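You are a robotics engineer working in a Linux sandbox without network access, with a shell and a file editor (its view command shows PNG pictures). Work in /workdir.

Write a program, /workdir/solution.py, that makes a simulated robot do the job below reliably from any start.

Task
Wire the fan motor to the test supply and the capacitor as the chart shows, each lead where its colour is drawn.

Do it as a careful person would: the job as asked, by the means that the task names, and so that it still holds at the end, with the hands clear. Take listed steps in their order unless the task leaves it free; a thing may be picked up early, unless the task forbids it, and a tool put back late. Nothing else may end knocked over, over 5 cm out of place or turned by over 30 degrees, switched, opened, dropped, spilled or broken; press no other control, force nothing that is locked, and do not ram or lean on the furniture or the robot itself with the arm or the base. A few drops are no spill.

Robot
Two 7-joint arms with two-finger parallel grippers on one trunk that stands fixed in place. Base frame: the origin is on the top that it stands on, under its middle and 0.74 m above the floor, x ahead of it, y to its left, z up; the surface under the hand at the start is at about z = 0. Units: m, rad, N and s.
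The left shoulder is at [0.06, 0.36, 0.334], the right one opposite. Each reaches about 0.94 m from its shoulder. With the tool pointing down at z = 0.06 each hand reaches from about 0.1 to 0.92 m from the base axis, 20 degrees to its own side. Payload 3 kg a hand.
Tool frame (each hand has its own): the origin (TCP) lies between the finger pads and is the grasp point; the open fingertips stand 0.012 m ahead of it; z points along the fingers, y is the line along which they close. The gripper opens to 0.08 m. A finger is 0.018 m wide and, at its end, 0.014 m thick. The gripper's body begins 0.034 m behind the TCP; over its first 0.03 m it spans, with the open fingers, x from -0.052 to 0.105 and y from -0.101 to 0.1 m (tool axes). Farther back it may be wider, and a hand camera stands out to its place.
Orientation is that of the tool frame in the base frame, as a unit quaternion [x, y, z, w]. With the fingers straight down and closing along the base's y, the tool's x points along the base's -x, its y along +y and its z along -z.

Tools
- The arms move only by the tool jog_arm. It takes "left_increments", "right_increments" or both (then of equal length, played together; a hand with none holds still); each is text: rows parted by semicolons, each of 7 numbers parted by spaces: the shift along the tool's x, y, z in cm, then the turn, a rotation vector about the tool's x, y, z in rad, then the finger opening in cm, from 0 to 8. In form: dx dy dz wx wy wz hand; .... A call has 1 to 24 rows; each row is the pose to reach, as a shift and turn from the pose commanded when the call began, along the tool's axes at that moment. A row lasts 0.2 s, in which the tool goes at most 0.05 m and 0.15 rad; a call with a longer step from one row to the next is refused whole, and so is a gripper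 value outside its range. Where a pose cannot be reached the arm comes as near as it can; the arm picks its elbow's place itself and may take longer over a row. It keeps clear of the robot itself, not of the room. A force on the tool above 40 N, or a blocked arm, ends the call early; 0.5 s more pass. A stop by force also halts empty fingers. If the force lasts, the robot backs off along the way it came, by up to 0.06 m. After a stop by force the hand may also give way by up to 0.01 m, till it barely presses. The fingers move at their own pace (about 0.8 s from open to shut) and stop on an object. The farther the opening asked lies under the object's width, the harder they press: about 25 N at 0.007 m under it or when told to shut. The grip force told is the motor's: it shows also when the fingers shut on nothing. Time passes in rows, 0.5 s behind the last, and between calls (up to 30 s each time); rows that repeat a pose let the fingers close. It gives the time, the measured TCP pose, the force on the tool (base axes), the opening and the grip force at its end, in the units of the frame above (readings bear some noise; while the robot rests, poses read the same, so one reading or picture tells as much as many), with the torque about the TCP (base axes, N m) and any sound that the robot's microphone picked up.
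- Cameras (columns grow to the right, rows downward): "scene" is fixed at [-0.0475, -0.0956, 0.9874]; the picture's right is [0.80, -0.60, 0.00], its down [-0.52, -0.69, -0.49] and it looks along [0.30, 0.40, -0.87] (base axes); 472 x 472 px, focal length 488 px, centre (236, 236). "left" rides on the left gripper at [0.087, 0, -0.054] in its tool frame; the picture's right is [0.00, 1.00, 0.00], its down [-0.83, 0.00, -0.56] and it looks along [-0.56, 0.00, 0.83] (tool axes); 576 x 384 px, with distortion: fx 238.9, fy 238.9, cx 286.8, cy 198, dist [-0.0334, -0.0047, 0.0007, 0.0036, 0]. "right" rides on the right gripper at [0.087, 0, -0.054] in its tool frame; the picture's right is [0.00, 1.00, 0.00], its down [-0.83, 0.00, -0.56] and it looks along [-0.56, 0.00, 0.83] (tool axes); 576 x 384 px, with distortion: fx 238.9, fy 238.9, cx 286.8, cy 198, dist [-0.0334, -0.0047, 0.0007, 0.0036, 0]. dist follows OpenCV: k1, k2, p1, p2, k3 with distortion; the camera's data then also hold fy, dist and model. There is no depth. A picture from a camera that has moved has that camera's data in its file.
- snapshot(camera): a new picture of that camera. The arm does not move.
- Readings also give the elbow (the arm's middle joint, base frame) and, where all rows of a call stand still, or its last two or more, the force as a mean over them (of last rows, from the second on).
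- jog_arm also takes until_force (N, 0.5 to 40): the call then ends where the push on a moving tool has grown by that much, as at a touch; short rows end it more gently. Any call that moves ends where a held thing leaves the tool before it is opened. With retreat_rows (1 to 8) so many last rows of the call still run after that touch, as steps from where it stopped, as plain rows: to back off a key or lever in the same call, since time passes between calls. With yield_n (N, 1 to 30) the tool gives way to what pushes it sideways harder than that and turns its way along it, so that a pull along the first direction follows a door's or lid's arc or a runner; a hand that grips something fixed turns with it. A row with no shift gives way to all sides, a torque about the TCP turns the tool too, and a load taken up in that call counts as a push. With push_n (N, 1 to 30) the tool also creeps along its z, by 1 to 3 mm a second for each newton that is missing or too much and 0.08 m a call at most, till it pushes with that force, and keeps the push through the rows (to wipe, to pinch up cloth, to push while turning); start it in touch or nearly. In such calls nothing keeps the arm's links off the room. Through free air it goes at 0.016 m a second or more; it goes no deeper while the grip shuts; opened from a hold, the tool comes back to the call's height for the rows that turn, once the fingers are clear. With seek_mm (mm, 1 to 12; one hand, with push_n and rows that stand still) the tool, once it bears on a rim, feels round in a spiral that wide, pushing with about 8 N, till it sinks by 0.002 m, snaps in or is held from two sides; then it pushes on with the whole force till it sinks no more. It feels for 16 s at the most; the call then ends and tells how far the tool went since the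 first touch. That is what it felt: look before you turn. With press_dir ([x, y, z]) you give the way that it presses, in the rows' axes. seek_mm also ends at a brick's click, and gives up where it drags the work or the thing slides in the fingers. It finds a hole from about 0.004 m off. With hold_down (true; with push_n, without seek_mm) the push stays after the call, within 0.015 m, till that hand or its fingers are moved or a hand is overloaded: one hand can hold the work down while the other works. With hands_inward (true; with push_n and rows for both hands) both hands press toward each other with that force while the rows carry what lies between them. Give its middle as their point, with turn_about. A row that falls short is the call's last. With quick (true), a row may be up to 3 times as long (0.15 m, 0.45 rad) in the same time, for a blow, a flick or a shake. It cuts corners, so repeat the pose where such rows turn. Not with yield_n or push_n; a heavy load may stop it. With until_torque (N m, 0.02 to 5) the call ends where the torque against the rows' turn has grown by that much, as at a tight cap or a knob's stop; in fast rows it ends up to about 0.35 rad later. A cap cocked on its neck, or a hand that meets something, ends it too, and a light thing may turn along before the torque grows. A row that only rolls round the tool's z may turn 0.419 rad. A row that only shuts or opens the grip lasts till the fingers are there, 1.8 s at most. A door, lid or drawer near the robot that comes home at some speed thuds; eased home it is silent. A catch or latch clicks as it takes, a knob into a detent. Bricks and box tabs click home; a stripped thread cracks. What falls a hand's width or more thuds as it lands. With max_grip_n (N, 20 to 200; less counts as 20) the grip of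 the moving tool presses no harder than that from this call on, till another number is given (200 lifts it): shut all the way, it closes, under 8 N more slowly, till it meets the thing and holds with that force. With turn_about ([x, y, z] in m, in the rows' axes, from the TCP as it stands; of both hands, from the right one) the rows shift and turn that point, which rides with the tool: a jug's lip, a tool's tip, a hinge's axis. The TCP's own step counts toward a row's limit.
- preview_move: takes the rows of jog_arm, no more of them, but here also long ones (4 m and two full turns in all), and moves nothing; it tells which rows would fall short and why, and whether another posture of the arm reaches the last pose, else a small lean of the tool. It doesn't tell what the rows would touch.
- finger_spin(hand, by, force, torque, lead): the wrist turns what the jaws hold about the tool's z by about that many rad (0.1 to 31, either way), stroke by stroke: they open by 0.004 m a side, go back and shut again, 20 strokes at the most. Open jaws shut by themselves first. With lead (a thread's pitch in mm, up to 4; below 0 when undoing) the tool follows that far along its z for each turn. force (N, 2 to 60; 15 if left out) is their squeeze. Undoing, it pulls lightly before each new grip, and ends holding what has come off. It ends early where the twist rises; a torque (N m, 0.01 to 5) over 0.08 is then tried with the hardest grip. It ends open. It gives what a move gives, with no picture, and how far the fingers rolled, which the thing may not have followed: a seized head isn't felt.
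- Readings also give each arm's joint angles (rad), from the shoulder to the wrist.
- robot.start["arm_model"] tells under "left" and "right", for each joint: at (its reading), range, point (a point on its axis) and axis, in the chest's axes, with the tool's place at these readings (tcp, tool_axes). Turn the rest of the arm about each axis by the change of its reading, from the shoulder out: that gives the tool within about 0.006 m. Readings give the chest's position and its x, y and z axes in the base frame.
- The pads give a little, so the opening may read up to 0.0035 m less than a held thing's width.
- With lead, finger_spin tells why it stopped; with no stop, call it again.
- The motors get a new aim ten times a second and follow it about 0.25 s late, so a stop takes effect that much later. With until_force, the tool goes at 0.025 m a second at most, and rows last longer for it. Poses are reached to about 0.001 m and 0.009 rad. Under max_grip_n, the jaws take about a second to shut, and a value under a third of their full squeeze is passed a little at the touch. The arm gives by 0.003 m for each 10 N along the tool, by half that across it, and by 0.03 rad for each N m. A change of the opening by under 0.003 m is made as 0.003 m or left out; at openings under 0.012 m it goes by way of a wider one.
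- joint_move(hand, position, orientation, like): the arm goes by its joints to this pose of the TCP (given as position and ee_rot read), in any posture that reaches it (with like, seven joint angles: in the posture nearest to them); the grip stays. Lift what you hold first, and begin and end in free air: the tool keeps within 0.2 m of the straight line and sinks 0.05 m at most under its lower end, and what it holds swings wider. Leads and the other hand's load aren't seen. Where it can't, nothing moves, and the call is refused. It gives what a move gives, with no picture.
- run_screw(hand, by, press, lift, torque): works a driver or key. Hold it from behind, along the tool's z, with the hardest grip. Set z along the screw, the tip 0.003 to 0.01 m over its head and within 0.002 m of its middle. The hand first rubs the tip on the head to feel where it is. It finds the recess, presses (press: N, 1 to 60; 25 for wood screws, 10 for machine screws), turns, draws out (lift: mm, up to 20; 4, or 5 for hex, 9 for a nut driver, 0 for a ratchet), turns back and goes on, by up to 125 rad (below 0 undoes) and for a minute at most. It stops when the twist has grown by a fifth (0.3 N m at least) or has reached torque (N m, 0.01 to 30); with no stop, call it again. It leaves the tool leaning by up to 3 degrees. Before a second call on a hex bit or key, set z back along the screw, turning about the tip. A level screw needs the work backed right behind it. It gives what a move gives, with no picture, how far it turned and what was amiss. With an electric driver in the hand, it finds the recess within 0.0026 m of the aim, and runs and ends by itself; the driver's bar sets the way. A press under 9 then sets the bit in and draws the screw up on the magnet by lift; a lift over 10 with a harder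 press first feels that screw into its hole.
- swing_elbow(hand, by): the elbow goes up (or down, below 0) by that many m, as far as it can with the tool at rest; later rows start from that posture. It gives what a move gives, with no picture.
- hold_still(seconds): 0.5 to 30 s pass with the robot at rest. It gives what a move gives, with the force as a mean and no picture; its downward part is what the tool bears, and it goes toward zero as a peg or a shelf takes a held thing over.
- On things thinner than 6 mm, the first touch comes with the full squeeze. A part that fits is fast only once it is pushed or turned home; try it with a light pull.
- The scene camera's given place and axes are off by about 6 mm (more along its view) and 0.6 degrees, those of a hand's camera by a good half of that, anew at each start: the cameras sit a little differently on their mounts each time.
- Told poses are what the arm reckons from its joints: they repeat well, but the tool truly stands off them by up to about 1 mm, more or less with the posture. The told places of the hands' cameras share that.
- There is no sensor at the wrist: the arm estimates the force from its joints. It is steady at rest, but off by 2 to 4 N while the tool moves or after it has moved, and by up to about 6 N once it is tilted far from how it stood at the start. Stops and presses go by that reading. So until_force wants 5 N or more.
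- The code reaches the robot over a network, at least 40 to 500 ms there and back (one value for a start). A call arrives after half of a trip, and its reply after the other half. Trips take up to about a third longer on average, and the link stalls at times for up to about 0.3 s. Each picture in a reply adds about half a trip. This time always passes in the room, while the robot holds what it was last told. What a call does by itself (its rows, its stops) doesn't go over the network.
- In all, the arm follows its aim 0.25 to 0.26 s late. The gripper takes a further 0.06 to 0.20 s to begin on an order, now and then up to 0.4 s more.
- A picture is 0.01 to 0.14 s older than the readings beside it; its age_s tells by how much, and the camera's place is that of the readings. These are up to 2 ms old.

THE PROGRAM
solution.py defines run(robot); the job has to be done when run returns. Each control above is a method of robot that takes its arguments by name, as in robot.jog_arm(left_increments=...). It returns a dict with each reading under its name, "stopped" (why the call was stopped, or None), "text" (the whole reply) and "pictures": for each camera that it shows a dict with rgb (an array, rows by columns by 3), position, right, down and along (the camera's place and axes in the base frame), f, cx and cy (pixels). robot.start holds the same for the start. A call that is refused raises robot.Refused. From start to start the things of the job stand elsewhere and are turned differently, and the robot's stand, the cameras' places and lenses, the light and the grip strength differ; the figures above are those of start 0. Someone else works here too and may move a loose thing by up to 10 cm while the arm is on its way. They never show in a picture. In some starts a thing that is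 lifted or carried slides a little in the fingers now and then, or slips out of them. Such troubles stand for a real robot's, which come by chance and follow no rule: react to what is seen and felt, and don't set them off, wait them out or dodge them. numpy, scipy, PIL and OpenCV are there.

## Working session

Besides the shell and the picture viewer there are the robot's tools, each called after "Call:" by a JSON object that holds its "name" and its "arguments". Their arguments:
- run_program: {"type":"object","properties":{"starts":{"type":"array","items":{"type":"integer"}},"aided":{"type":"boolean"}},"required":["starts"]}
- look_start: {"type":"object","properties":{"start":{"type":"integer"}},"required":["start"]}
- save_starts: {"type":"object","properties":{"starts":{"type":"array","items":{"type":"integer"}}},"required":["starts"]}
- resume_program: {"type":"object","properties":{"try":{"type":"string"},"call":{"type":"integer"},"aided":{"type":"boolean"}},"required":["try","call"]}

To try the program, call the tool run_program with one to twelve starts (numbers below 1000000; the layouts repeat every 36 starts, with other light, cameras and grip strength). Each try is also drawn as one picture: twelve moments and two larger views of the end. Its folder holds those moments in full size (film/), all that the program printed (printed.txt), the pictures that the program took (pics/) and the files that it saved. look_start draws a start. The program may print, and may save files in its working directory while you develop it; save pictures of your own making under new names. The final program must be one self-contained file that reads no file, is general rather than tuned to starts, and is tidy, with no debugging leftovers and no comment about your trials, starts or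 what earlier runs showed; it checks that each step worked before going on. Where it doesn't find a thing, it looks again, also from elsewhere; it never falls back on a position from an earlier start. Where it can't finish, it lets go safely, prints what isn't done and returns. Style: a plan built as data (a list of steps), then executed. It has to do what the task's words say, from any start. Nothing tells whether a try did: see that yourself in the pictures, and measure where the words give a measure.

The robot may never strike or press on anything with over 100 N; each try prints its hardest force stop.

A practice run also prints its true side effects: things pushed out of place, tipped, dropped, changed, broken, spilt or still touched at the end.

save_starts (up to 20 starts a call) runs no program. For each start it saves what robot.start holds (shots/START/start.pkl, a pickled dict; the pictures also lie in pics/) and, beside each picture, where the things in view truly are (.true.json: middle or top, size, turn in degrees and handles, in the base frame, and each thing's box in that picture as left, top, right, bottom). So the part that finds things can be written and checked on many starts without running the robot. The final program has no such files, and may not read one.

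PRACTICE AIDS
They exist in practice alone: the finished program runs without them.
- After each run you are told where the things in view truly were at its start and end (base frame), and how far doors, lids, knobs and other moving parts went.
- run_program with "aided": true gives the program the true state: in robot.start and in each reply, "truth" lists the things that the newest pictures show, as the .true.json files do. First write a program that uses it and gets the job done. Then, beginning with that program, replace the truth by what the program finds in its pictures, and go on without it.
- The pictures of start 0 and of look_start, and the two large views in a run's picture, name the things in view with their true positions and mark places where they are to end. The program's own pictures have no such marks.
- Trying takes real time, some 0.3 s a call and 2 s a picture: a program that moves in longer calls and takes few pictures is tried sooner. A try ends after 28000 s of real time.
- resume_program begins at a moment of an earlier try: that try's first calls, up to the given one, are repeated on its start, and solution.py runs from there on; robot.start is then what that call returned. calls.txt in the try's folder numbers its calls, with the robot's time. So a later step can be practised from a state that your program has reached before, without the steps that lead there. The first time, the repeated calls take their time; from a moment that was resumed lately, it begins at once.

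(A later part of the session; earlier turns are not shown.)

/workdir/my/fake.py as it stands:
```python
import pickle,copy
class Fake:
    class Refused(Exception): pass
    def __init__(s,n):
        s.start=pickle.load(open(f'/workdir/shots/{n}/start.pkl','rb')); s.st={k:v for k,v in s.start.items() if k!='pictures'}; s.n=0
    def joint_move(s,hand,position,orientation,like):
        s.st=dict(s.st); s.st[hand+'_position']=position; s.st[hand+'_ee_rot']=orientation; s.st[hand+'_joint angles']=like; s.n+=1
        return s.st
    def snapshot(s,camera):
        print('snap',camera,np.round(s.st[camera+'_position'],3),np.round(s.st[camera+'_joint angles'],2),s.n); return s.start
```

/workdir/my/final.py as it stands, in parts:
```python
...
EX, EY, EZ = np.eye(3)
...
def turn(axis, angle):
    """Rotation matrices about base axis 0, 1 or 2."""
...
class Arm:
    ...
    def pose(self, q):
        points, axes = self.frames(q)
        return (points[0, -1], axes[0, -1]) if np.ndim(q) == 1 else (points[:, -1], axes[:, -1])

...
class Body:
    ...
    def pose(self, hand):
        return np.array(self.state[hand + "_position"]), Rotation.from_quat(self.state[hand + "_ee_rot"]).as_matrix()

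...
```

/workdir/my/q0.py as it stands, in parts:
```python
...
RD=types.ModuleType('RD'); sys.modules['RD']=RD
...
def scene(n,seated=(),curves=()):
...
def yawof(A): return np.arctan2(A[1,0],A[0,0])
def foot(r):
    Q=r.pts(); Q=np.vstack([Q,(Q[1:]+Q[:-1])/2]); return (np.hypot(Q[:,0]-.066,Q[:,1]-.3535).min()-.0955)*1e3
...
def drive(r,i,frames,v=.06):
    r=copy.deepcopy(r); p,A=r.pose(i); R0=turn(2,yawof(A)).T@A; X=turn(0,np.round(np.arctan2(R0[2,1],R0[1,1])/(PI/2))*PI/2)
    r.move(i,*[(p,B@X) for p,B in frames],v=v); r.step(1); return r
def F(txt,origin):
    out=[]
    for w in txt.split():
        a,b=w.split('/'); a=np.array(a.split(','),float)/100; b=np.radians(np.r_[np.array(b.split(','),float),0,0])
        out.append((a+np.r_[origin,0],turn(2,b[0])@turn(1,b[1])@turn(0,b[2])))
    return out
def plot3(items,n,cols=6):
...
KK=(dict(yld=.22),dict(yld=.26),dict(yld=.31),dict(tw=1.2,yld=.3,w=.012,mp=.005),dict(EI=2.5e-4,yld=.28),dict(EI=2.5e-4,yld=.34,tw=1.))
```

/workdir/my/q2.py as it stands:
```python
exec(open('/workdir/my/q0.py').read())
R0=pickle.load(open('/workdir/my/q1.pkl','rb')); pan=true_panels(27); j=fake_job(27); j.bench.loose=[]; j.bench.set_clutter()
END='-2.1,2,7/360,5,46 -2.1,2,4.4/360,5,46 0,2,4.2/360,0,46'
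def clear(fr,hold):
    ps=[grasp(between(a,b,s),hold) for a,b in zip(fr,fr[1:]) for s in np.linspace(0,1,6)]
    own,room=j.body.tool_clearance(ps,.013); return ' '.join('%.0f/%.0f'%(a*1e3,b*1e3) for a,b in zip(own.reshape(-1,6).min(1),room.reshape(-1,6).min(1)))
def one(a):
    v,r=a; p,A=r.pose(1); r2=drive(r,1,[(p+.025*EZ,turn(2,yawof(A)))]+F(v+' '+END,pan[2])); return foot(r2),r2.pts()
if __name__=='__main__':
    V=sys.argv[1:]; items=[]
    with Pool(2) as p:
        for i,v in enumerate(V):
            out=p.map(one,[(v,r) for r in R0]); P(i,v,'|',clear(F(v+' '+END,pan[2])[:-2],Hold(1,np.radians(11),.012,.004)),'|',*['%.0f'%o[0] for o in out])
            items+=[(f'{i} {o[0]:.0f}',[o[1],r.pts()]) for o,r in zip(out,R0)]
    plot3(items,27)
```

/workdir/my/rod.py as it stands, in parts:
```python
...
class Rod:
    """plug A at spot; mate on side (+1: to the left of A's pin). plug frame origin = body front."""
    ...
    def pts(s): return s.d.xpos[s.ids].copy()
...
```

```bash
cd /workdir && cat my/q3.py | head -70; cat my/lg2.sh; sh my/lg2.sh "061_start233" | cut -c1-250 | head -40; cat my/debug.py
```

```text
exec(open('/workdir/my/q2.py').read().split("if __name__=='__main__':\n    V=")[0])
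def blue(a):
    mid,v,i=a; Y=one(('-6,-7,6/315',R0[i]))[1]
    r=RD.Rod((.3,.08,1.5),1,extra=scene(27,(.245,.47),[Y]),**dict(K,**KK[i])); p,A=r.pose(0)
    r=drive(r,0,[(p+.04*EZ,A)]+F(f'-4.5,-52,43/90 -4.5,-45,33/90 {mid} -2.2,-6,7.5/0,0,-20 -2.2,-6,4.2/0,0,-20 0,-6,4.2/0,0,-20',pan[1]),.05); p,A=r.pose(1)
    r2=drive(r,1,[(p+.025*EZ,turn(2,yawof(A)))]+F(v+' -2.5,-2,7/360,0,40 -2.5,-2,4.2/360,0,40 0,-2,4.2/360,0,40',pan[2]))
    return foot(r2),r2.pts(),r.pts(),Y,(*(p[:2]*100).round().astype(int).tolist(),round(np.degrees(yawof(A))))
if __name__=='__main__':
    items=[]
    with Pool(2) as p:
        for k,a in enumerate(sys.argv[1:]):
            mid,v=a.split('|'); out=p.map(blue,[(mid,v,i) for i in range(6)]); P(k,a,'|',*['%.0f'%o[0] for o in out],[o[4] for o in out])
            items+=[(f'{k} {o[0]:.0f}',o[1:4]) for o in out]
    plot3(items,27)
#!/bin/bash
# very compact log
for d in /workdir/runs/$1; do echo "== $d"; grep -v "DBG   route\|DBG sweep.*None$\|DBG refused\|swing off\|^panels\|DBG note\|DBG aim\|DBG trace\|inspect" $d/log.txt | sed 's/DBG //;s/stopped in row//;s/(\(left\|right\) hand): the force on the tool//;s/the commanded.*//;s/inhand//;s/  */ /g;s/ )\?: it sank.*/ sank/;s/ d\?)\?: the force on.*//;s/ w 0.012[0-9]//;s/ tilt 90//;s/ t [0-9]*\.[0-9]$//;s/-> socket/S/' | cut -c1-${2:-110} | awk '/^GO|^the|^end|^noway/{printf "\n%s", $0; next}{printf " |%s", $0}'; echo; done
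== /workdir/runs/061_start233

GO yellow(0.099,0.215,124) l1/20/-20/22 skew S cost 16.5 t 95 snap 8 |p12 [-7.4 0.1 -0. ] [ 0 -2 2] sunk7.2  |p28 [-2.5 0.5 0.1] SNAP[-26 -1 -1]  |p15 [-2.5 0.4 -0. ] SNAP[-17 0 0]  |pE [-2.5 0.4 -0.1] SNAP[-11 -1 0] 
GO yellow(0.140,0.135,-95) r1/20/40/16 skew S cost 7.7 t 288 snap 10 |p12 [-5.7 -0. 0.7] [ 0 2 -2] sunk6.6  |p28 [-3.7 -0.7 1. ] [-28 0 -2]  |p28 [-3.7 -0.7 1. ] [-28 1 -2]  |pS8 [-0.1 -0.5 0.4] SNAP[0 1 0] |p15 [-0. -0.6 0.4] SNAP[-16 1 -1]  |pE [-0
GO blue(0.433,0.167,120) l1/0/-10/24 skew S cost 14.3 t 384 snap 12 |p12 [-4.6 -0.3 -0.2] [-3 0 1] sunk6.9  |p28 [-0. -0.4 -0. ] SNAP[-27 7 2]  |p15 [-0. -0.4 -0.1] SNAP[-16 3 2]  |pE [-0. -0.4 -0.1] SNAP[-8 2 2] 
GO blue(0.147,0.093,-92) r1/11/25/22 S cost 4.3 t 547 snap 14 |p12 [-3.8 -0.8 0.8] [1 1 0] sunk8.1  |p28 [ 0.6 -1.1 0.8] SNAP[-27 -5 -1]  |p15 [ 0.6 -1. 0.7] SNAP[-14 -2 -1]  |pE [ 0.6 -1. 0.6] SNAP[-12 -2 -1] 
GO black(0.167,0.747,-105) l0/25/-10/16 S cost 4.1 t 626 snap 16 |p12 [-2.7 0.2 0.3] [ 2 -3 1] sunk7.7  |p28 [1.4 0.1 0.8] SNAP[-26 -2 2]  |p15 [1.4 0. 0.7] SNAP[-15 -2 2]  |pE [1.4 0. 0.6] SNAP[-8 -2 2] 
GO black(0.174,0.819,70) l1/35/0/16 S cost 1.8 t 754 snap 19 |p12 [-4.6 -0.9 0.8] [ 3 -1 1] sunk10.5  |p28 [-0.5 -0.9 1. ] SNAP[-27 -6 0]  |p15 [-0.5 -0.9 0.9] SNAP[-14 -4 0]  |pE [-0.4 -0.9 0.9] SNAP[-10 -4 0] 
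GO red(0.299,0.744,-84) l0/18/-15/16 S cost 5.1 t 812 snap 21 |p12 [-7.2 -0.6 0.6] [ 2 -2 1] sunk6.4  |p28 [-2.1 -0.4 1. ] SNAP[-29 2 0]  |p15 [-2.1 -0.4 0.8] SNAP[-16 -1 1]  |pE [-2.1 -0.4 0.8] SNAP[-9 -1 0] 
GO red(0.175,0.764,67) l1/35/-10/16 S cost 2.3 t 922 snap 23 |p12 [-5.2 0.4 0.6] [0 0 1] sunk7.1  |p28 [0.2 0.3 1. ] SNAP[-29 -1 -2]  |p15 [0.2 0.3 0.9] SNAP[-17 -1 -1]  |pE [0.2 0.3 0.9] SNAP[-11 0 -1] 
end 1039.8 ['COMMON', 'FEED', 'LINK', 'LIVE', 'MAIN', 'NEUTRAL', 'OUT', 'START'] |All four leads are plugged in as the chart shows.
import json,builtins
_log=open('log.txt','w')
def LOG(*a): builtins.print(*a,file=_log,flush=True)
def print(*a,**k):
    LOG(*a)
    if not str(a[0]).startswith('DBG'): builtins.print(*a,**k)
def DEBUG(job,tag):
    b=job.body; be=job.bench
    if isinstance(tag,tuple): job.home=tag; return
    if tag.startswith('press'):
        h=job.held.take.hand; s=b.state
        LOG('DBG p'+tag[5:],((b.pose(h)[0]-job.home[0])*1000).round(1),'SNAP'*b.snapped+str(np.round(s[h+'_ft_force']).astype(int)),*(['sunk%.1f'%(1000*s.get(f'the {h} tool went since the first touch',[0])[0]),'MISS' if not s['stopped'] else '' if 'sank' in s['stopped'] or b.snapped else s['stopped'][28:110]] if tag=='press12' else [(s['stopped'] or '')[28:60]]))
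    if tag=='survey':
        LOG('panels',be.panels.round(4).tolist(),'mounts',{h:(m*1000).round(1).tolist() for h,m in be.mounts.items()},'t',b.state['time_s'],''.join(c[0] for c in be.chart.values()))
        json.dump({'panels':be.panels.tolist(),'mounts':{h:m.tolist() for h,m in be.mounts.items()}},open('cal.json','w'))
    if tag in('grip','before') and 'truth' in b.robot.start:
        hand,colour,hold=job.held.take.hand,job.held.take.plug.colour,job.held.take.hold
        r=b.robot.snapshot(camera=hand); p,a=b.pose(hand); p0,a0=grasp((np.zeros(3),np.eye(3)),hold); F=a@a0.T; o=p-F@p0
        T=[t for t in r['truth'] if t['name']==colour+' plug']
        if T:
            t=min(T,key=lambda t:norm(np.array(t['centre'])-p))
            LOG('  ',tag,'inhand',((np.array(t['centre'])-o)@F*1000+[12,0,0]).round(1),'tilt',t.get('tilt'),'w',b.width(hand),*(['F',np.round(b.state[hand+'_ft_force']).astype(int)] if tag=='before' else []),'t',b.state['time_s'])
        else: LOG('  ',tag,'no truth')
    if tag=='end': LOG('end',b.state['time_s'],sorted(be.seated))
import pickle
_pic=Bench.picture; _count=[0]
def _picture(self,hand):
    r=self.body.robot.snapshot(camera=hand); _count[0]+=1
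    if self.panels is not None:
        pickle.dump(dict(hand=hand,pic=r['pictures'][hand],truth=r.get('truth'),state={k:v for k,v in self.body.state.items() if k not in('pictures','truth')},seated=set(self.seated),loose=[tuple(p) for p in self.loose],taken=self.taken,mounts=self.mounts,panels=self.panels,resting=self.body.resting),open(f'snap{_count[0]:02d}.pkl','wb'))
    return View(r['pictures'][hand],self.mounts[hand])
Bench.picture=_picture
_note=Bench.note
def _n(self,hand,view,least=0.65):
    o=_note(self,hand,view,least); LOG('DBG note',_count[0],' '.join(f'{p.colour[:3]}({p.spot[0]:.3f},{p.spot[1]:.3f},{np.degrees(wrap(p.spot[2])):.0f}){len(p.cable)}' for p in self.loose if p.seen==self.taken)); return o
Bench.note=_n
_take=Job.take
def _t(self,route):
    w=route.take; h=w.hold; p=route.put.plug; f=lambda s:f'({s[0]:.3f},{s[1]:.3f},{np.degrees(wrap(s[2])):.0f})'
    LOG(f"GO {w.plug.colour}{f(w.plug.spot)} {w.hand[0]}{h.flip}/{np.degrees(h.pitch):.0f}"+('' if p else f"/{np.degrees(Rotation.from_matrix(held_frame(route.put.poses[-1],h)[1]).as_rotvec()[0]):.0f}/{h.back*1000:.0f}"),'cable%.0f'%(100*np.hypot(*h.site[:2])) if h.site else 'skew' if w.opening==WIDE else '','->',f(p.spot) if p else 'socket',f"cost {route.cost:.1f} t {self.body.state['time_s']:.0f} snap {_count[0]}")
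    return _take(self,route)
Job.take=_t
PATIENCE=3000
```

```bash
cd /workdir && export OMP_NUM_THREADS=1 && cat > my/q10.py <<'E'
exec(open('/workdir/my/q0.py').read())
from multiprocessing import Pool
pan=np.array([(.26,.645),(.26,.49),(.26,.225)])
FR='-4.5,-52,43/90 -4.5,-45,33/90 -4,-35,19/75 -2.5,-27,10/15 -2.5,-19,8/0'
def rollof(A):
    R0=turn(2,yawof(A)).T@A; return np.degrees(np.arctan2(R0[2,1],R0[1,1]))
def first(i,y,roll,extra):
    r=RD.Rod((.3,.06,1.5),1,extra=extra,**dict(K,**KK[i])); p,A=r.pose(0)
    return drive(r,0,[(p+.04*EZ,A)]+F(f'{FR} -2.8,{y},7.5/0,0,{roll} -2.8,{y},4.2/0,0,{roll} 0,{y},4.2/0,0,{roll}',pan[1]),.07)
def second(r,k,via,y,roll):
    p,A=r.pose(1); B=turn(2,yawof(A)); X=turn(0,np.radians(k))
    fr=[(p+.02*EZ,B@turn(0,np.radians(k/2))),(p+.025*EZ,B@X)]+[(q,C@X) for q,C in F(f'{via} -2.8,{y},7/360,0,{roll} -2.8,{y},4.2/360,0,{roll} 0,{y},4.2/360,0,{roll}',pan[2])]
    return drive(r,1,fr)
V0='-12,-5.5,3.5/260 -9,0,6/270 -5,3,7/315'
def job(i):
    r=first(i,-2,-20,scene(0)); p,A=r.pose(1); out=[]
    for k,roll in ((-180,30),(-90,30),(0,30),(90,0),(90,30),(180,30)):
        r2=second(r,k,V0,2,roll); out.append((f'{k} {roll} f{foot(r2):.0f}',[r2.pts(),r.pts()]))
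    return (p.round(3),round(np.degrees(yawof(A))),round(rollof(A))),out
if __name__=='__main__':
    with Pool(2) as p: res=p.map(job,range(4))
    for a,o in res: P(a,[n for n,_ in o])
    plot3([x for _,o in res for x in o],0)
E
time python my/q10.py; grep -n "PANELS\|SOCKETS\|def socket_places" -A2 src/panels.py | head -20; grep -h "^GO \(yellow\|blue\).* r[01]/.*socket" runs/05[456]*/log.txt runs/061*/log.txt | awk '{print substr($2,1,4),$3}' | sort | uniq -c | sort -rn | head -20
```

```text
(array([0.168, 0.131, 0.009]), -89, 0) ['-180 30 f26', '-90 30 f49', '0 30 f51', '90 0 f75', '90 30 f75', '180 30 f4']
(array([0.165, 0.133, 0.006]), -91, 0) ['-180 30 f7', '-90 30 f33', '0 30 f52', '90 0 f72', '90 30 f72', '180 30 f-0']
(array([0.206, 0.133, 0.009]), -76, 90) ['-180 30 f33', '-90 30 f50', '0 30 f-0', '90 0 f0', '90 30 f0', '180 30 f0']
(array([0.14 , 0.145, 0.006]), -104, 0) ['-180 30 f13', '-90 30 f41', '0 30 f51', '90 0 f0', '90 30 f0', '180 30 f-0']
7:SOCKETS = (("LIVE", SUPPLY, 0.02), ("NEUTRAL", SUPPLY, -0.02),
8-           ("COMMON", MOTOR, 0.06), ("MAIN", MOTOR, 0.02), ("LINK", MOTOR, -0.02), ("START", MOTOR, -0.06),
9-           ("FEED", CAPACITOR, 0.02), ("OUT", CAPACITOR, -0.02))
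10:NAMES = [name for name, _, _ in SOCKETS]
11:PANEL, ALONG = (np.array([socket[k] for socket in SOCKETS]) for k in (1, 2))
12:PANEL_OF = {name: panel for name, panel, _ in SOCKETS}
13-PANEL_GAPS = np.array([0.155, 0.0, -0.265])
14-PAD_CORNER = np.array([0.009, 0.0087, -0.0058])
--
17:def socket_places(panels):
18-    """The mouths of the sockets, from the (x, y) of the panels' faces."""
19-    return np.c_[panels[PANEL, 0], panels[PANEL, 1] + ALONG, np.full(len(PANEL), SOCKET_HEIGHT)]
     22 blue r1/6/25/24
     20 yell r1/20/40/16
     16 blue r1/0/20/24
     14 yell r1/0/-20/24
      8 yell r1/0/20/24
      7 blue r1/0/20/22
      6 blue r1/11/20/22
      6 blue r1/0/25/24
      5 blue r1/11/25/22
      3 yell r1/6/-15/20
      3 yell r1/11/46/16
      3 blue r1/20/20/20
      3 blue r1/0/40/16
      2 yell r1/0/30/22
      2 blue r1/11/20/20
      2 blue r1/0/25/22
      1 blue r1/6/20/24
      1 blue r1/0/30/24
      1 blue r1/0/30/22
real	0m23.961s
user	0m42.792s
sys	0m0.212s
```

View /workdir/my/z.png

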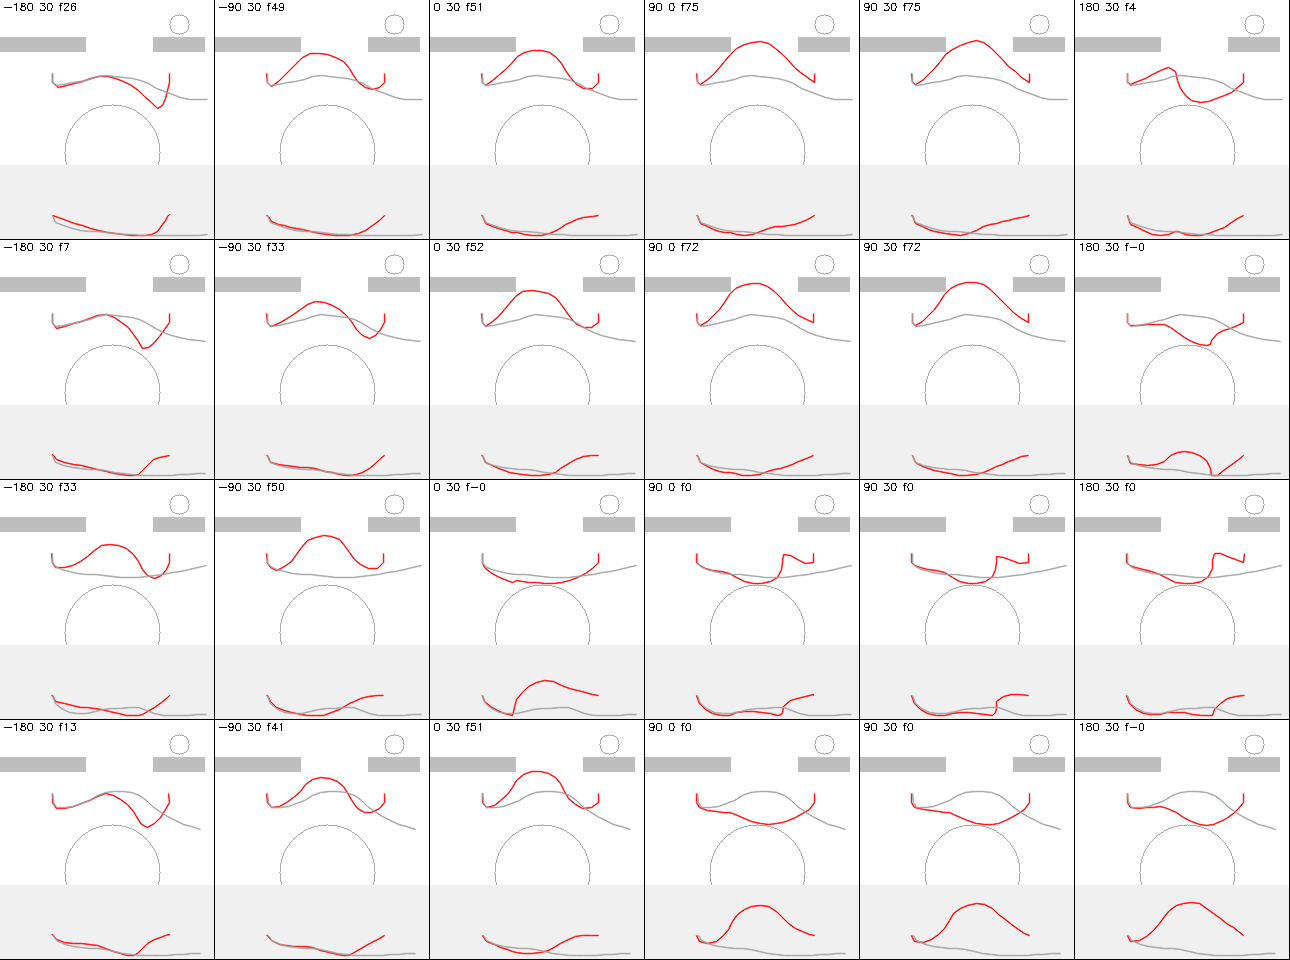

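```bash
cd /workdir && export OMP_NUM_THREADS=1 && cat my/dev.py | head -40; sed -n 150,215p runs/071_start380/calls.txt | cut -c1-130; cat runs/071_start380/pics/129_left.json | head -c 600
```

```text
import glob,json,sys,time,pickle,os
for f in ('src/core','src/motion','src/vision','src/leads','src/panels','src/bench','src/plan','src/task'): exec(open(f'/workdir/{f}.py').read())
np.set_printoptions(precision=4,suppress=True,linewidth=170)
def load(f):
    d=json.load(open(f[:-4]+'.json')); d['rgb']=cv2.imread(f)[:,:,::-1]; return d
def pics(run,cam='left'): return [f for f in sorted(glob.glob(f'/workdir/runs/{run}/pics/*_{cam}.png')) if '/000_' not in f]
def truth_plugs(n):
    out={}
    for f in glob.glob(f'/workdir/shots/{n%36}/pics/*.true.json')+glob.glob(f'/workdir/runs/007_start{n}/pics/*.true.json'):
        for t in json.load(open(f))['things']:
            if t['name'].endswith(' plug') and 'yaw' in t:
                d=heading(np.radians(t['yaw']+90)); out[tuple(np.round(t['centre'][:2],2))]=(t['name'].split()[0],np.array(t['centre'])*[1,1,0]+[0,0,.0065]+.012*d,np.arctan2(d[1],d[0]))
    return list(out.values())
OFFS={**{n:(0,0) for n in range(36)},4:(-.05,-.05),32:(-.05,0),10:(-.05,.05),27:(-.05,.05),29:(-.05,.05),2:(0,-.05),11:(0,-.05),25:(0,-.05)}
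def draw(v,items,name=None,k=1):
    im=(255*(v.rgb/255)**.8).astype(np.uint8)[:,:,::-1].copy()
    if k!=1: im=cv2.resize(im,None,fx=k,fy=k,interpolation=cv2.INTER_CUBIC)
    for spot,txt in items:
        P=(v.project(place(spot,np.array([(.018,0),(0,0),(0,.0065),(-.028,.0065),(-.028,-.0065),(0,-.0065),(0,0)])))+.5)*k-.5
        cv2.polylines(im,[np.round(P*8).astype(np.int32)],False,(0,255,0),1,cv2.LINE_AA,3); cv2.putText(im,txt,tuple(int(a) for a in P[0]+6),0,.35,(255,255,255),1)
    if name: cv2.putText(im,name,(3,12),0,.45,(0,255,255),1)
    return im
def sheet(ims,cols,f='/workdir/my/z.png'):
    ims=list(ims)
    while len(ims)%cols: ims.append(ims[0]*0)
    cv2.imwrite(f,np.vstack([np.hstack(ims[i:i+cols]) for i in range(0,len(ims),cols)]))
def crop(v,spot,txt='',half=.04,S=250,img=None):
    c=v.project(place(spot,np.array([(-.01,0)])))[0]; h=max(int(half*v.focal[0]/abs((place(spot,np.zeros((1,2)))[0]-v.position)@v.axes[:,2])),12); k=S/(2*h); x0,y0=int(c[0])-h,int(c[1])-h
    src=(255*(v.rgb/255)**.8).astype(np.uint8)[:,:,::-1] if img is None else cv2.cvtColor((np.clip(img,0,1)*255).astype(np.uint8),cv2.COLOR_GRAY2BGR)
    im=cv2.resize(cv2.copyMakeBorder(src,400,400,400,400,0)[y0+400:y0+400+2*h,x0+400:x0+400+2*h],(S,S),interpolation=cv2.INTER_CUBIC)
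    P=(v.project(place(spot,np.array([(.018,0),(0,.0065),(-.028,.0065),(-.028,-.0065),(0,-.0065)])))+.5-[x0,y0])*k-.5
    for p in P: cv2.circle(im,tuple(int(round(a)) for a in p),1,(0,255,0),-1)
    cv2.putText(im,txt,(3,12),0,.4,(0,255,255),1); return im
def overlay(v,B,k=2,g=.7):
    im=cv2.resize((255*(v.rgb/255)**g).astype(np.uint8)[:,:,::-1],None,fx=k,fy=k,interpolation=cv2.INTER_CUBIC)
    def line(P):
        if (((P-v.position)@v.axes[:,2])<.03).any(): return
        cv2.polylines(im,[np.round(((v.project(P)+.5)*k-.5)*8).astype(np.int32)],False,(0,255,0),1,cv2.LINE_AA,3)
    for b in B:
        if b.round_about is not None:
150 493.4 s joint_move
151 495.4 s jog_arm
152 496.4 s joint_move
153 497.7 s jog_arm
154 498.7 s joint_move
155 502.4 s jog_arm
156 503.5 s joint_move
157 507.8 s jog_arm
158 509.1 s joint_move
159 513.8 s jog_arm
160 515.0 s joint_move
161 516.8 s jog_arm
162 518.6 s jog_arm
163 519.8 s joint_move
164 522.0 s jog_arm
165 523.1 s joint_move
166 526.5 s jog_arm
167 528.3 s jog_arm
168 531.6 s jog_arm
169 533.9 s jog_arm
170 536.1 s jog_arm
171 537.2 s jog_arm
172 554.4 s jog_arm
173 556.7 s jog_arm
174 558.6 s jog_arm
175 559.5 s jog_arm
176 561.5 s jog_arm
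177 563.7 s jog_arm
178 566.4 s jog_arm
179 574.2 s jog_arm
180 578.3 s jog_arm
181 579.4 s joint_move
182 583.7 s jog_arm
183 584.9 s joint_move
184 586.7 s jog_arm
185 587.9 s joint_move
186 589.1 s jog_arm
187 590.4 s joint_move
188 591.3 s jog_arm
189 592.6 s joint_move
190 593.5 s jog_arm
191 595.0 s joint_move
192 595.9 s jog_arm
193 597.5 s joint_move
194 598.6 s jog_arm
195 599.9 s joint_move
196 600.8 s jog_arm
197 602.1 s joint_move
198 603.0 s jog_arm
199 604.1 s joint_move
200 605.0 s jog_arm
201 606.3 s joint_move
202 607.4 s jog_arm
203 608.6 s joint_move
204 608.8 s snapshot
205 621.6 s joint_move
206 623.4 s joint_move
207 626.0 s joint_move
208 629.6 s joint_move
209 631.6 s joint_move
210 633.5 s jog_arm
211 633.6 s snapshot
212 636.5 s jog_arm
213 638.2 s jog_arm
214 639.5 s jog_arm
215 646.8 s jog_arm
{"position": [0.2893, 0.0916, 0.1988], "right": [-1.0, -0.0005, -0.0018], "down": [-0.0011, 0.9109, 0.4126], "along": [0.0014, 0.4126, -0.9109], "f": 238.9, "cx": 286.8, "cy": 198.0, "fy": 238.9, "dist": [-0.0334, -0.0047, 0.0007, 0.0036, 0], "model": "radial", "age_s": 0.05}
```

```bash
cd /workdir && cat src/motion.py
```

```text
# ---------------------------------------------------------------- moving

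POLE = Box((-0.022, -0.022, 0), (0.022, 0.022, 1.0), round_about=2)
POLE_BASE = [Box((-0.057, -0.057, 0), (0.057, 0.057, 0.085), round_about=2),
             Box((-0.13, -0.034, 0.075), (0.086, 0.034, 0.115))]
KEEP_OFF = 0.021  # the gap that the controller keeps between parts of the robot
PARKED = {"left": np.array([0.7, -0.3, -1.5, 1.6, 0, 1.7, 0]), "right": np.array([0.0, -0.45, 0, 1.9, 0, 1.5, 0])}
CABLE_LAYER = 0.075  # empty hands travel above the cables
BARRED, TOUCHING = 100.0, 3.5
PART = 8


def other(hand):
    return HANDS[hand == "left"]


class Body:
    """The robot: its readings, its room to move, and its motions. One arm works while the other is parked."""

    def __init__(self, robot):
        self.robot = robot
        self.state = robot.start
        self.arms = {hand: Arm(hand, robot.start) for hand in HANDS}
        self.opening = {hand: self.width(hand) for hand in HANDS}
        self.resting = {hand: self.arms[hand].balls(self.joints(hand), 0.08)[0] for hand in HANDS}
        self.furniture, self.clutter = [], []
        self.random = np.random.default_rng(1)
        self.knocks, self.wary, self.snapped = 0, False, False

    def heed(self, reply):
        """Takes in the reply to a move. After a knock the arm feels its way, and after a few it stops for good."""
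        self.state = reply
        self.snapped |= "snap" in reply["text"]
        if "passed its limit" in (reply["stopped"] or ""):
            print("DBG KNOCK", reply["stopped"][:90], reply["left_position"], reply["right_position"])
            self.knocks, self.wary = self.knocks + 1, True
            if self.knocks > 4:
                raise Stuck("the arm keeps running into something")

    def joints(self, hand):
        return np.array(self.state[hand + "_joint angles"])

    def pose(self, hand):
        return np.array(self.state[hand + "_position"]), Rotation.from_quat(self.state[hand + "_ee_rot"]).as_matrix()

    def width(self, hand):
        return self.state[hand + "_gripper_width"]

    def room(self, points, floor=0.0):
        """How far points are from the bench and what stands on it."""
        boxes = POLE_BASE + self.furniture + self.clutter
        return np.min([points[..., 2] - floor] + [box.distance(points) for box in boxes], 0)

    def tool_clearance(self, poses, opening):
        """For each pose of a hand: the gap to the robot's feet and pole beyond what must be kept, and to the room."""
        points = np.array([position + ball_places(opening)[TOOL] @ axes.T for position, axes in poses])
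        feet = np.vstack([balls[BALL_LINK == 0] for balls in self.resting.values()])
        own = np.minimum((gaps(points, feet) - np.tile(RADII[BALL_LINK == 0], 2)).min(2), POLE.distance(points))
        return (own - RADII[TOOL]).min(1) - KEEP_OFF, (self.room(points, -0.02 * FINGER[TOOL]) - RADII[TOOL]).min(1)

    def clearance(self, hand, q, opening):
        """The same two gaps for postures of an arm, ball by ball."""
        balls = self.arms[hand].balls(q, opening)
        bulky, foot, moving, far = RADII > 0.011, BALL_LINK == 0, BALL_LINK > 1, BALL_LINK > 3
        still = np.vstack([self.resting[other(hand)][bulky], balls[0, foot]])
        sizes = np.r_[(RADII + 0.025 * SHOULDER_END)[bulky], RADII[foot]]
        own, room = np.ones((2,) + balls.shape[:2])
        own[:, moving] = POLE.distance(balls[:, moving]) - RADII[moving]
        own[:, far] = np.minimum(own[:, far], (gaps(balls[:, far], still) - sizes).min(2) - RADII[far])
        own[:, OUTER] = np.minimum(own[:, OUTER], (gaps(balls[:, INNER], balls[:, OUTER]) - TOUCH).min(1))
        room[:, moving] = self.room(balls[:, moving]) - RADII[moving]
        return own - KEEP_OFF, room

    def strain(self, hand, q):
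        """A cost for how near the arm's links come to stops and obstacles."""
        own, room = (gap[:, ~TOOL].min(1) for gap in self.clearance(hand, q, 0.02))
        slack = self.arms[hand].slack(q)
        cost = 4 * np.exp(-own.clip(0) / 0.015) + 2 * np.exp(-room.clip(0) / 0.015) + 3 * np.exp(-slack.clip(0) / 0.1)
        return cost + BARRED * ((own < 0) | (room < 0.005) | (slack < 0.04))

    def postures(self, hand, pose, count=14):
        """Some easy and unlike postures for a pose."""
        q = self.arms[hand].postures(*pose, 64)
        if not len(q):
            return q
        cost, chosen = self.strain(hand, q), []
        for i in np.argsort(cost):
            if cost[i] < BARRED and len(chosen) < count and all(norm(q[i] - q[j]) > 0.45 for j in chosen):
                chosen.append(i)
        return q[chosen]

    def track(self, hand, q, poses):
        """The paths of postures as the tool passes through the poses, and which of them are lost on the way."""
        paths, lost = [], np.zeros(len(q), bool)
        for pose in poses:
            last = q
            q, there = self.arms[hand].follow(q, *pose)
            lost |= ~there | (np.abs(q - last).max(1) > 0.6)
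            paths.append(q)
        return np.stack(paths, 1), lost

    def crowding(self, hand, paths, free, leeway):
        """How hard paths press on their bounds, from 0 to TOUCHING and on; the tool counts at its free poses only."""
        arm, q = self.arms[hand], paths.reshape(-1, 7)
        counted = np.resize(free, len(q))[:, None]
        spaces = [np.where(counted | ~TOOL, gap, 1) for gap in self.clearance(hand, q, 0.013)]
        spaces += [np.where(counted, leeway(*arm.pose(q)), 1), 0.1 * (q - arm.range[:, 0]), 0.1 * (arm.range[:, 1] - q)]
        return np.logaddexp(0, TOUCHING - np.hstack(spaces) / 0.004).reshape(paths.shape[:-1] + (-1,))

    def thread(self, hand, poses):
        """A rough path of postures through poses; it passes over those that are out of reach."""
        layers = {i: self.arms[hand].postures(*pose, 72)
                  for i, pose in enumerate(poses) if i % 2 or i in (0, len(poses) - 1)}
        paths, totals, passed = None, None, []
        for i, q in layers.items():
            if not len(q):
                continue
            costs = 2 * np.minimum(self.strain(hand, q), 15)
            if passed:
                sums = totals + 40 * gaps(q, paths[:, -1]) ** 2 / (i - passed[-1])
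                paths, totals = np.concatenate([paths[sums.argmin(1)], q[:, None]], 1), sums.min(1) + costs
            else:
                paths, totals = q[:, None], costs
            passed.append(i)
        return np.array([np.interp(np.arange(len(poses)), passed, joint) for joint in paths[totals.argmin()].T]).T

    def ease(self, hand, poses, free, leeway):
        """A path of postures that keeps off its bounds, and strictly to the poses that are not free; and its cost."""
        arm, path = self.arms[hand], self.thread(hand, poses)
        places, frames = (np.array(part) for part in zip(*poses))
        weights = np.repeat(np.where(free[:, None], [30, 3], [1500, 300]), 3, 1)
        nodes = np.eye(len(path))
        steps = np.diff(nodes, axis=0)
        smooth = np.kron(40 * steps.T @ steps, np.eye(7))
        legs = np.flatnonzero(free[1:] | free[:-1])
        blend = np.vstack([nodes, nodes[legs] + 0.5 * steps[legs], nodes[legs[-1:]] + 0.8 * steps[legs[-1:]]])
        spread, between_nodes = np.kron(blend, np.eye(7)), len(blend) - len(path)
        best = (np.inf, path, BARRED)
        for count in range(24):
            path[~free] = arm.follow(path[~free], places[~free], frames[~free])[0]
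            paths = blend @ path + 1e-5 * np.eye(8, 7, -1)[:, None]
            position, axes = arm.pose(paths[:, :len(path)].reshape(-1, 7))
            spin = Rotation.from_matrix(axes @ np.tile(frames, (8, 1, 1)).swapaxes(1, 2)).as_rotvec()
            astray = np.c_[position - np.tile(places, (8, 1)), spin].reshape(8, -1, 6) * weights
            misses = np.concatenate([np.pad(astray, ((0, 0), (0, between_nodes), (0, 0))),
                                     self.crowding(hand, paths, np.r_[free, [True] * between_nodes], leeway)], -1)
            total = (misses[0] ** 2).sum() + path.ravel() @ smooth @ path.ravel()
            if total < best[0]:
                gain, worst, stride = best[0] - total, np.abs(misses[0]).max(), np.abs(steps @ path).max()
                cost = worst + total / 50 + 8 * max(worst - 3, 0) + 25 * max(stride - 0.27, 0)
                best = (total, path, cost + BARRED * (worst > TOUCHING or stride > 0.5))
                if gain < 0.01 * total:
                    break
            slopes = np.moveaxis(misses[1:] - misses[0], 0, 1) / 1e-5
            curve = spread.T @ block_diag(*slopes @ slopes.swapaxes(1, 2)) @ spread + smooth
            curve += (1 + count) * np.eye(path.size)
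            step = np.linalg.solve(curve, spread.T @ (slopes @ misses[0, ..., None]).ravel() + smooth @ path.ravel())
            path = path - step.reshape(-1, 7) * min(1, 0.3 / np.abs(step).max())
        return best[1:]

    def find_path(self, hand, begin, goal, tries):
        """Joint-space waypoints for an empty hand between two postures, or None."""
        arm, ends = self.arms[hand], np.array([begin, goal])
        wanted = np.array([[0.016], [0.02], [CABLE_LAYER], [0.012]])

        def margins(q):
            heights = (arm.balls(q, self.width(hand))[..., 2] - RADII)[:, OUTER]
            spaces = *self.clearance(hand, q, self.width(hand)), heights
            return np.array([gap.min(1) for gap in spaces] + [0.1 * arm.slack(q)])

        def free(q):
            away = np.abs(q[:, None] - ends).max(2) * 0.04 - 0.003
            return (margins(q) > np.minimum((at_ends[:, None] + away).min(2), wanted)).all(0)

        def passable(a, b):
            q = np.linspace(a, b, int(np.abs(b - a).max() / 0.04) + 2)
            points = arm.pose(q)[0]
            line = np.linspace(points[0], points[-1], len(q))
            return norm(points - line).max() < 0.12 and points[:, 2].min() > line[:, 2].min() - 0.04 and free(q).all()

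        def grow(tree, target):
            """Extends a tree toward a posture, as far as the way is free."""
            nodes, parents = tree
            i = int(np.argmin(norm(np.array(nodes) - target)))
            step = (target - nodes[i]) * min(1, 0.4 / (norm(target - nodes[i]) + 1e-9))
            q = nodes[i] + np.linspace(0, 1, 8)[1:, None] * step
            count = np.cumprod(free(q)).sum()
            if count > 1:
                nodes.append(q[count - 1])
                parents.append(i)
            return count

        def branch(nodes, parents):
            chain = [len(nodes) - 1]
            while chain[-1]:
                chain.append(parents[chain[-1]])
            return [nodes[i] for i in chain]

        at_ends = margins(ends)
        if passable(begin, goal):
            return [goal]
        trees = [([begin], [0]), ([goal], [0])]
        for tree, end in zip(trees, ends):
            for q in self.track(hand, end[None], [shifted(arm.pose(end), 0.03 * i * EZ) for i in (1, 2, 3)])[0][0]:
                grow(tree, q)
        for n in range(tries):
            first, second = trees[::1 if n % 2 else -1]
            if n % 4 < 2:
                target = begin + (goal - begin) * self.random.random() + self.random.normal(size=7) * (0.25 + n / tries)
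            else:
                target = first[0][int(len(first[0]) * self.random.random() ** 0.5)] + self.random.normal(size=7) * 0.25
            if grow(first, np.clip(target, arm.range[:, 0] + 0.06, arm.range[:, 1] - 0.06)) > 1:
                while grow(second, first[0][-1]) == 7:
                    if norm(second[0][-1] - first[0][-1]) < 1e-6:
                        return self.shorten(branch(*trees[0])[::-1] + branch(*trees[1])[1:], passable)[1:]
        return None

    def shorten(self, path, passable):
        for _ in range(100):
            if len(path) < 3:
                break
            i = self.random.integers(1, len(path) - 1)
            if passable(path[i - 1], path[i + 1]):
                del path[i]
                continue
            moved = path[i] + ((path[i - 1] + path[i + 1]) / 2 - path[i]) * self.random.random(7)
            if passable(path[i - 1], moved) and passable(moved, path[i + 1]):
                path[i] = moved
        return path

    def swing(self, hand, q):
        """Goes by the joints to a posture; tells whether the robot took the order."""
        position, axes = self.arms[hand].pose(q)
        try:
            self.heed(self.robot.joint_move(hand=hand, position=position.tolist(), like=q.tolist(),
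                                            orientation=Rotation.from_matrix(axes).as_quat().tolist()))
        except self.robot.Refused as why:
            print("DBG refused", hand, q.round(2).tolist(), self.joints(hand).round(2).tolist(), np.min(self.clearance(hand, q, 0.013), 2).round(3).ravel().tolist(), why)
            return False
        if np.abs(self.joints(hand) - q).max() > 0.35: print("DBG swing off", hand, (self.joints(hand) - q).round(2))
        if self.state["stopped"]:
            raise Trouble(f"the {hand} arm was stopped: {self.state['stopped']}")
        return True

    def travel(self, hand, goal):
        """Goes round the obstacles to a posture. A leg that the robot refuses is gone in short steps."""
        for _ in range(3):
            begin = self.joints(hand)
            path = self.find_path(hand, begin, goal, 200)
            if path is None:
                legs = [self.find_path(hand, *ends, 4000) for ends in ((begin, PARKED[hand]), (PARKED[hand], goal))]
                if None in legs:
                    break
                path = legs[0] + legs[1]
            for q in path:
                begin = self.joints(hand)
                if self.wary or not self.swing(hand, q):
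                    self.sweep(hand, np.linspace(begin, q, int(norm(q - begin) / 0.15) + 2)[1:], 20)
                if np.abs(self.joints(hand) - q).max() > 0.4:
                    break
            else:
                self.wary = False
                return
        print("DBG noway", hand, self.joints(hand).round(3).tolist(), goal.round(3).tolist(), self.width(hand))
        raise Trouble(f"the {hand} arm found no way")

    def sweep(self, hand, path, force):
        """Takes the tool gently along a path of postures; the arm is set right before it drifts far from them.
        Where that fails, it goes back and takes that part by its joints."""
        while len(path):
            begin, part = self.joints(hand), path[:PART]
            poses = [self.arms[hand].pose(q) for q in (begin, *part)]
            drift = np.abs(self.track(hand, begin[None], poses[1:])[0][0] - part).max(1)
            stride = np.abs(np.diff([begin, *part], axis=0))[:, :6].max(1)
            count = max(1, np.cumprod((drift < 0.22) & (stride < 0.25)).sum())
            there = self.glide(hand, *poses[1:count + 1], until_force=force)
            reached, path = path[count - 1], path[count:]
            print("DBG sweep", there, count, drift[count - 1].round(2), (self.joints(hand) - reached).round(2), self.pose(hand)[0].round(3), self.state["stopped"])
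            if self.state["stopped"] and "robot's body" not in self.state["stopped"]:
                raise Trouble(f"the {hand} hand was held up on its way")
            astray = np.abs(self.joints(hand) - reached).max()
            if (not there or astray > 0.13) and not self.swing(hand, reached) and astray > 0.4:
                passed = np.argmin([norm(position - self.pose(hand)[0]) for position, _ in poses[:count]])
                self.glide(hand, *poses[passed::-1], until_force=force)
                if not all(self.swing(hand, q) for q in (begin, *part[:count])):
                    raise Trouble(f"the {hand} arm did not keep to its way")

    def park(self, hand):
        if norm(self.pose(hand)[0] - self.arms[hand].pose(PARKED[hand])[0]) > 0.02:
            self.travel(hand, PARKED[hand])
        self.resting[hand] = self.arms[hand].balls(self.joints(hand), 0.08)[0]

    @contextmanager
    def alone(self, hand):
        """For planning: takes the other arm as parked."""
        idle = other(hand)
        kept, self.resting[idle] = self.resting[idle], self.arms[idle].balls(PARKED[idle], 0.08)[0]
        yield
        self.resting[idle] = kept

    def go(self, hand, goal):
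        """Takes an empty hand to a posture, with the other one out of the way."""
        self.park(other(hand))
        self.travel(hand, goal)

    def effort(self, hand, q):
        return norm((q - self.joints(hand)) * [1, 1, 1, 1, 0.7, 0.7, 0.5])

    def rows(self, hand, poses):
        here, axes = self.pose(hand)
        rows = [np.r_[(p - here) @ axes * 100, Rotation.from_matrix(axes.T @ r).as_rotvec(), self.opening[hand] * 100]
                for p, r in poses]
        return {hand + "_increments": "; ".join(" ".join(f"{value:.4f}" for value in row) for row in rows)}

    def jog(self, hand, poses, **options):
        """Plays poses, given in the base frame, as the rows of one call."""
        try:
            self.heed(self.robot.jog_arm(**self.rows(hand, poses), **options))
        except self.robot.Refused as why:
            raise Trouble(f"a move of the {hand} hand was refused: {why}") from why
        return self.state

    def glide(self, hand, *poses, step=0.02, until_force=15):
        """Moves the tool in straight lines through poses, until it is held up; tells whether it got there."""
        rows = []
        for first, second in zip((self.pose(hand),) + poses, poses):
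            count = int(max(norm(second[0] - first[0]), angle_between(second[1], first[1]) / 6) / step) + 1
            rows += [between(first, second, (i + 1) / count) for i in range(count)]
        for i in range(0, len(rows), 24):
            part = rows[i:i + 24]
            stopped = self.jog(hand, part, until_force=until_force)["stopped"]
            if stopped or norm(self.pose(hand)[0] - part[-1][0]) > 0.02:
                break
        position, axes = self.pose(hand)
        return norm(position - poses[-1][0]) < 0.0025 and angle_between(axes, poses[-1][1]) < 0.04

    def grip(self, hand, opening):
        self.opening[hand] = opening
        self.jog(hand, [self.pose(hand)])
```

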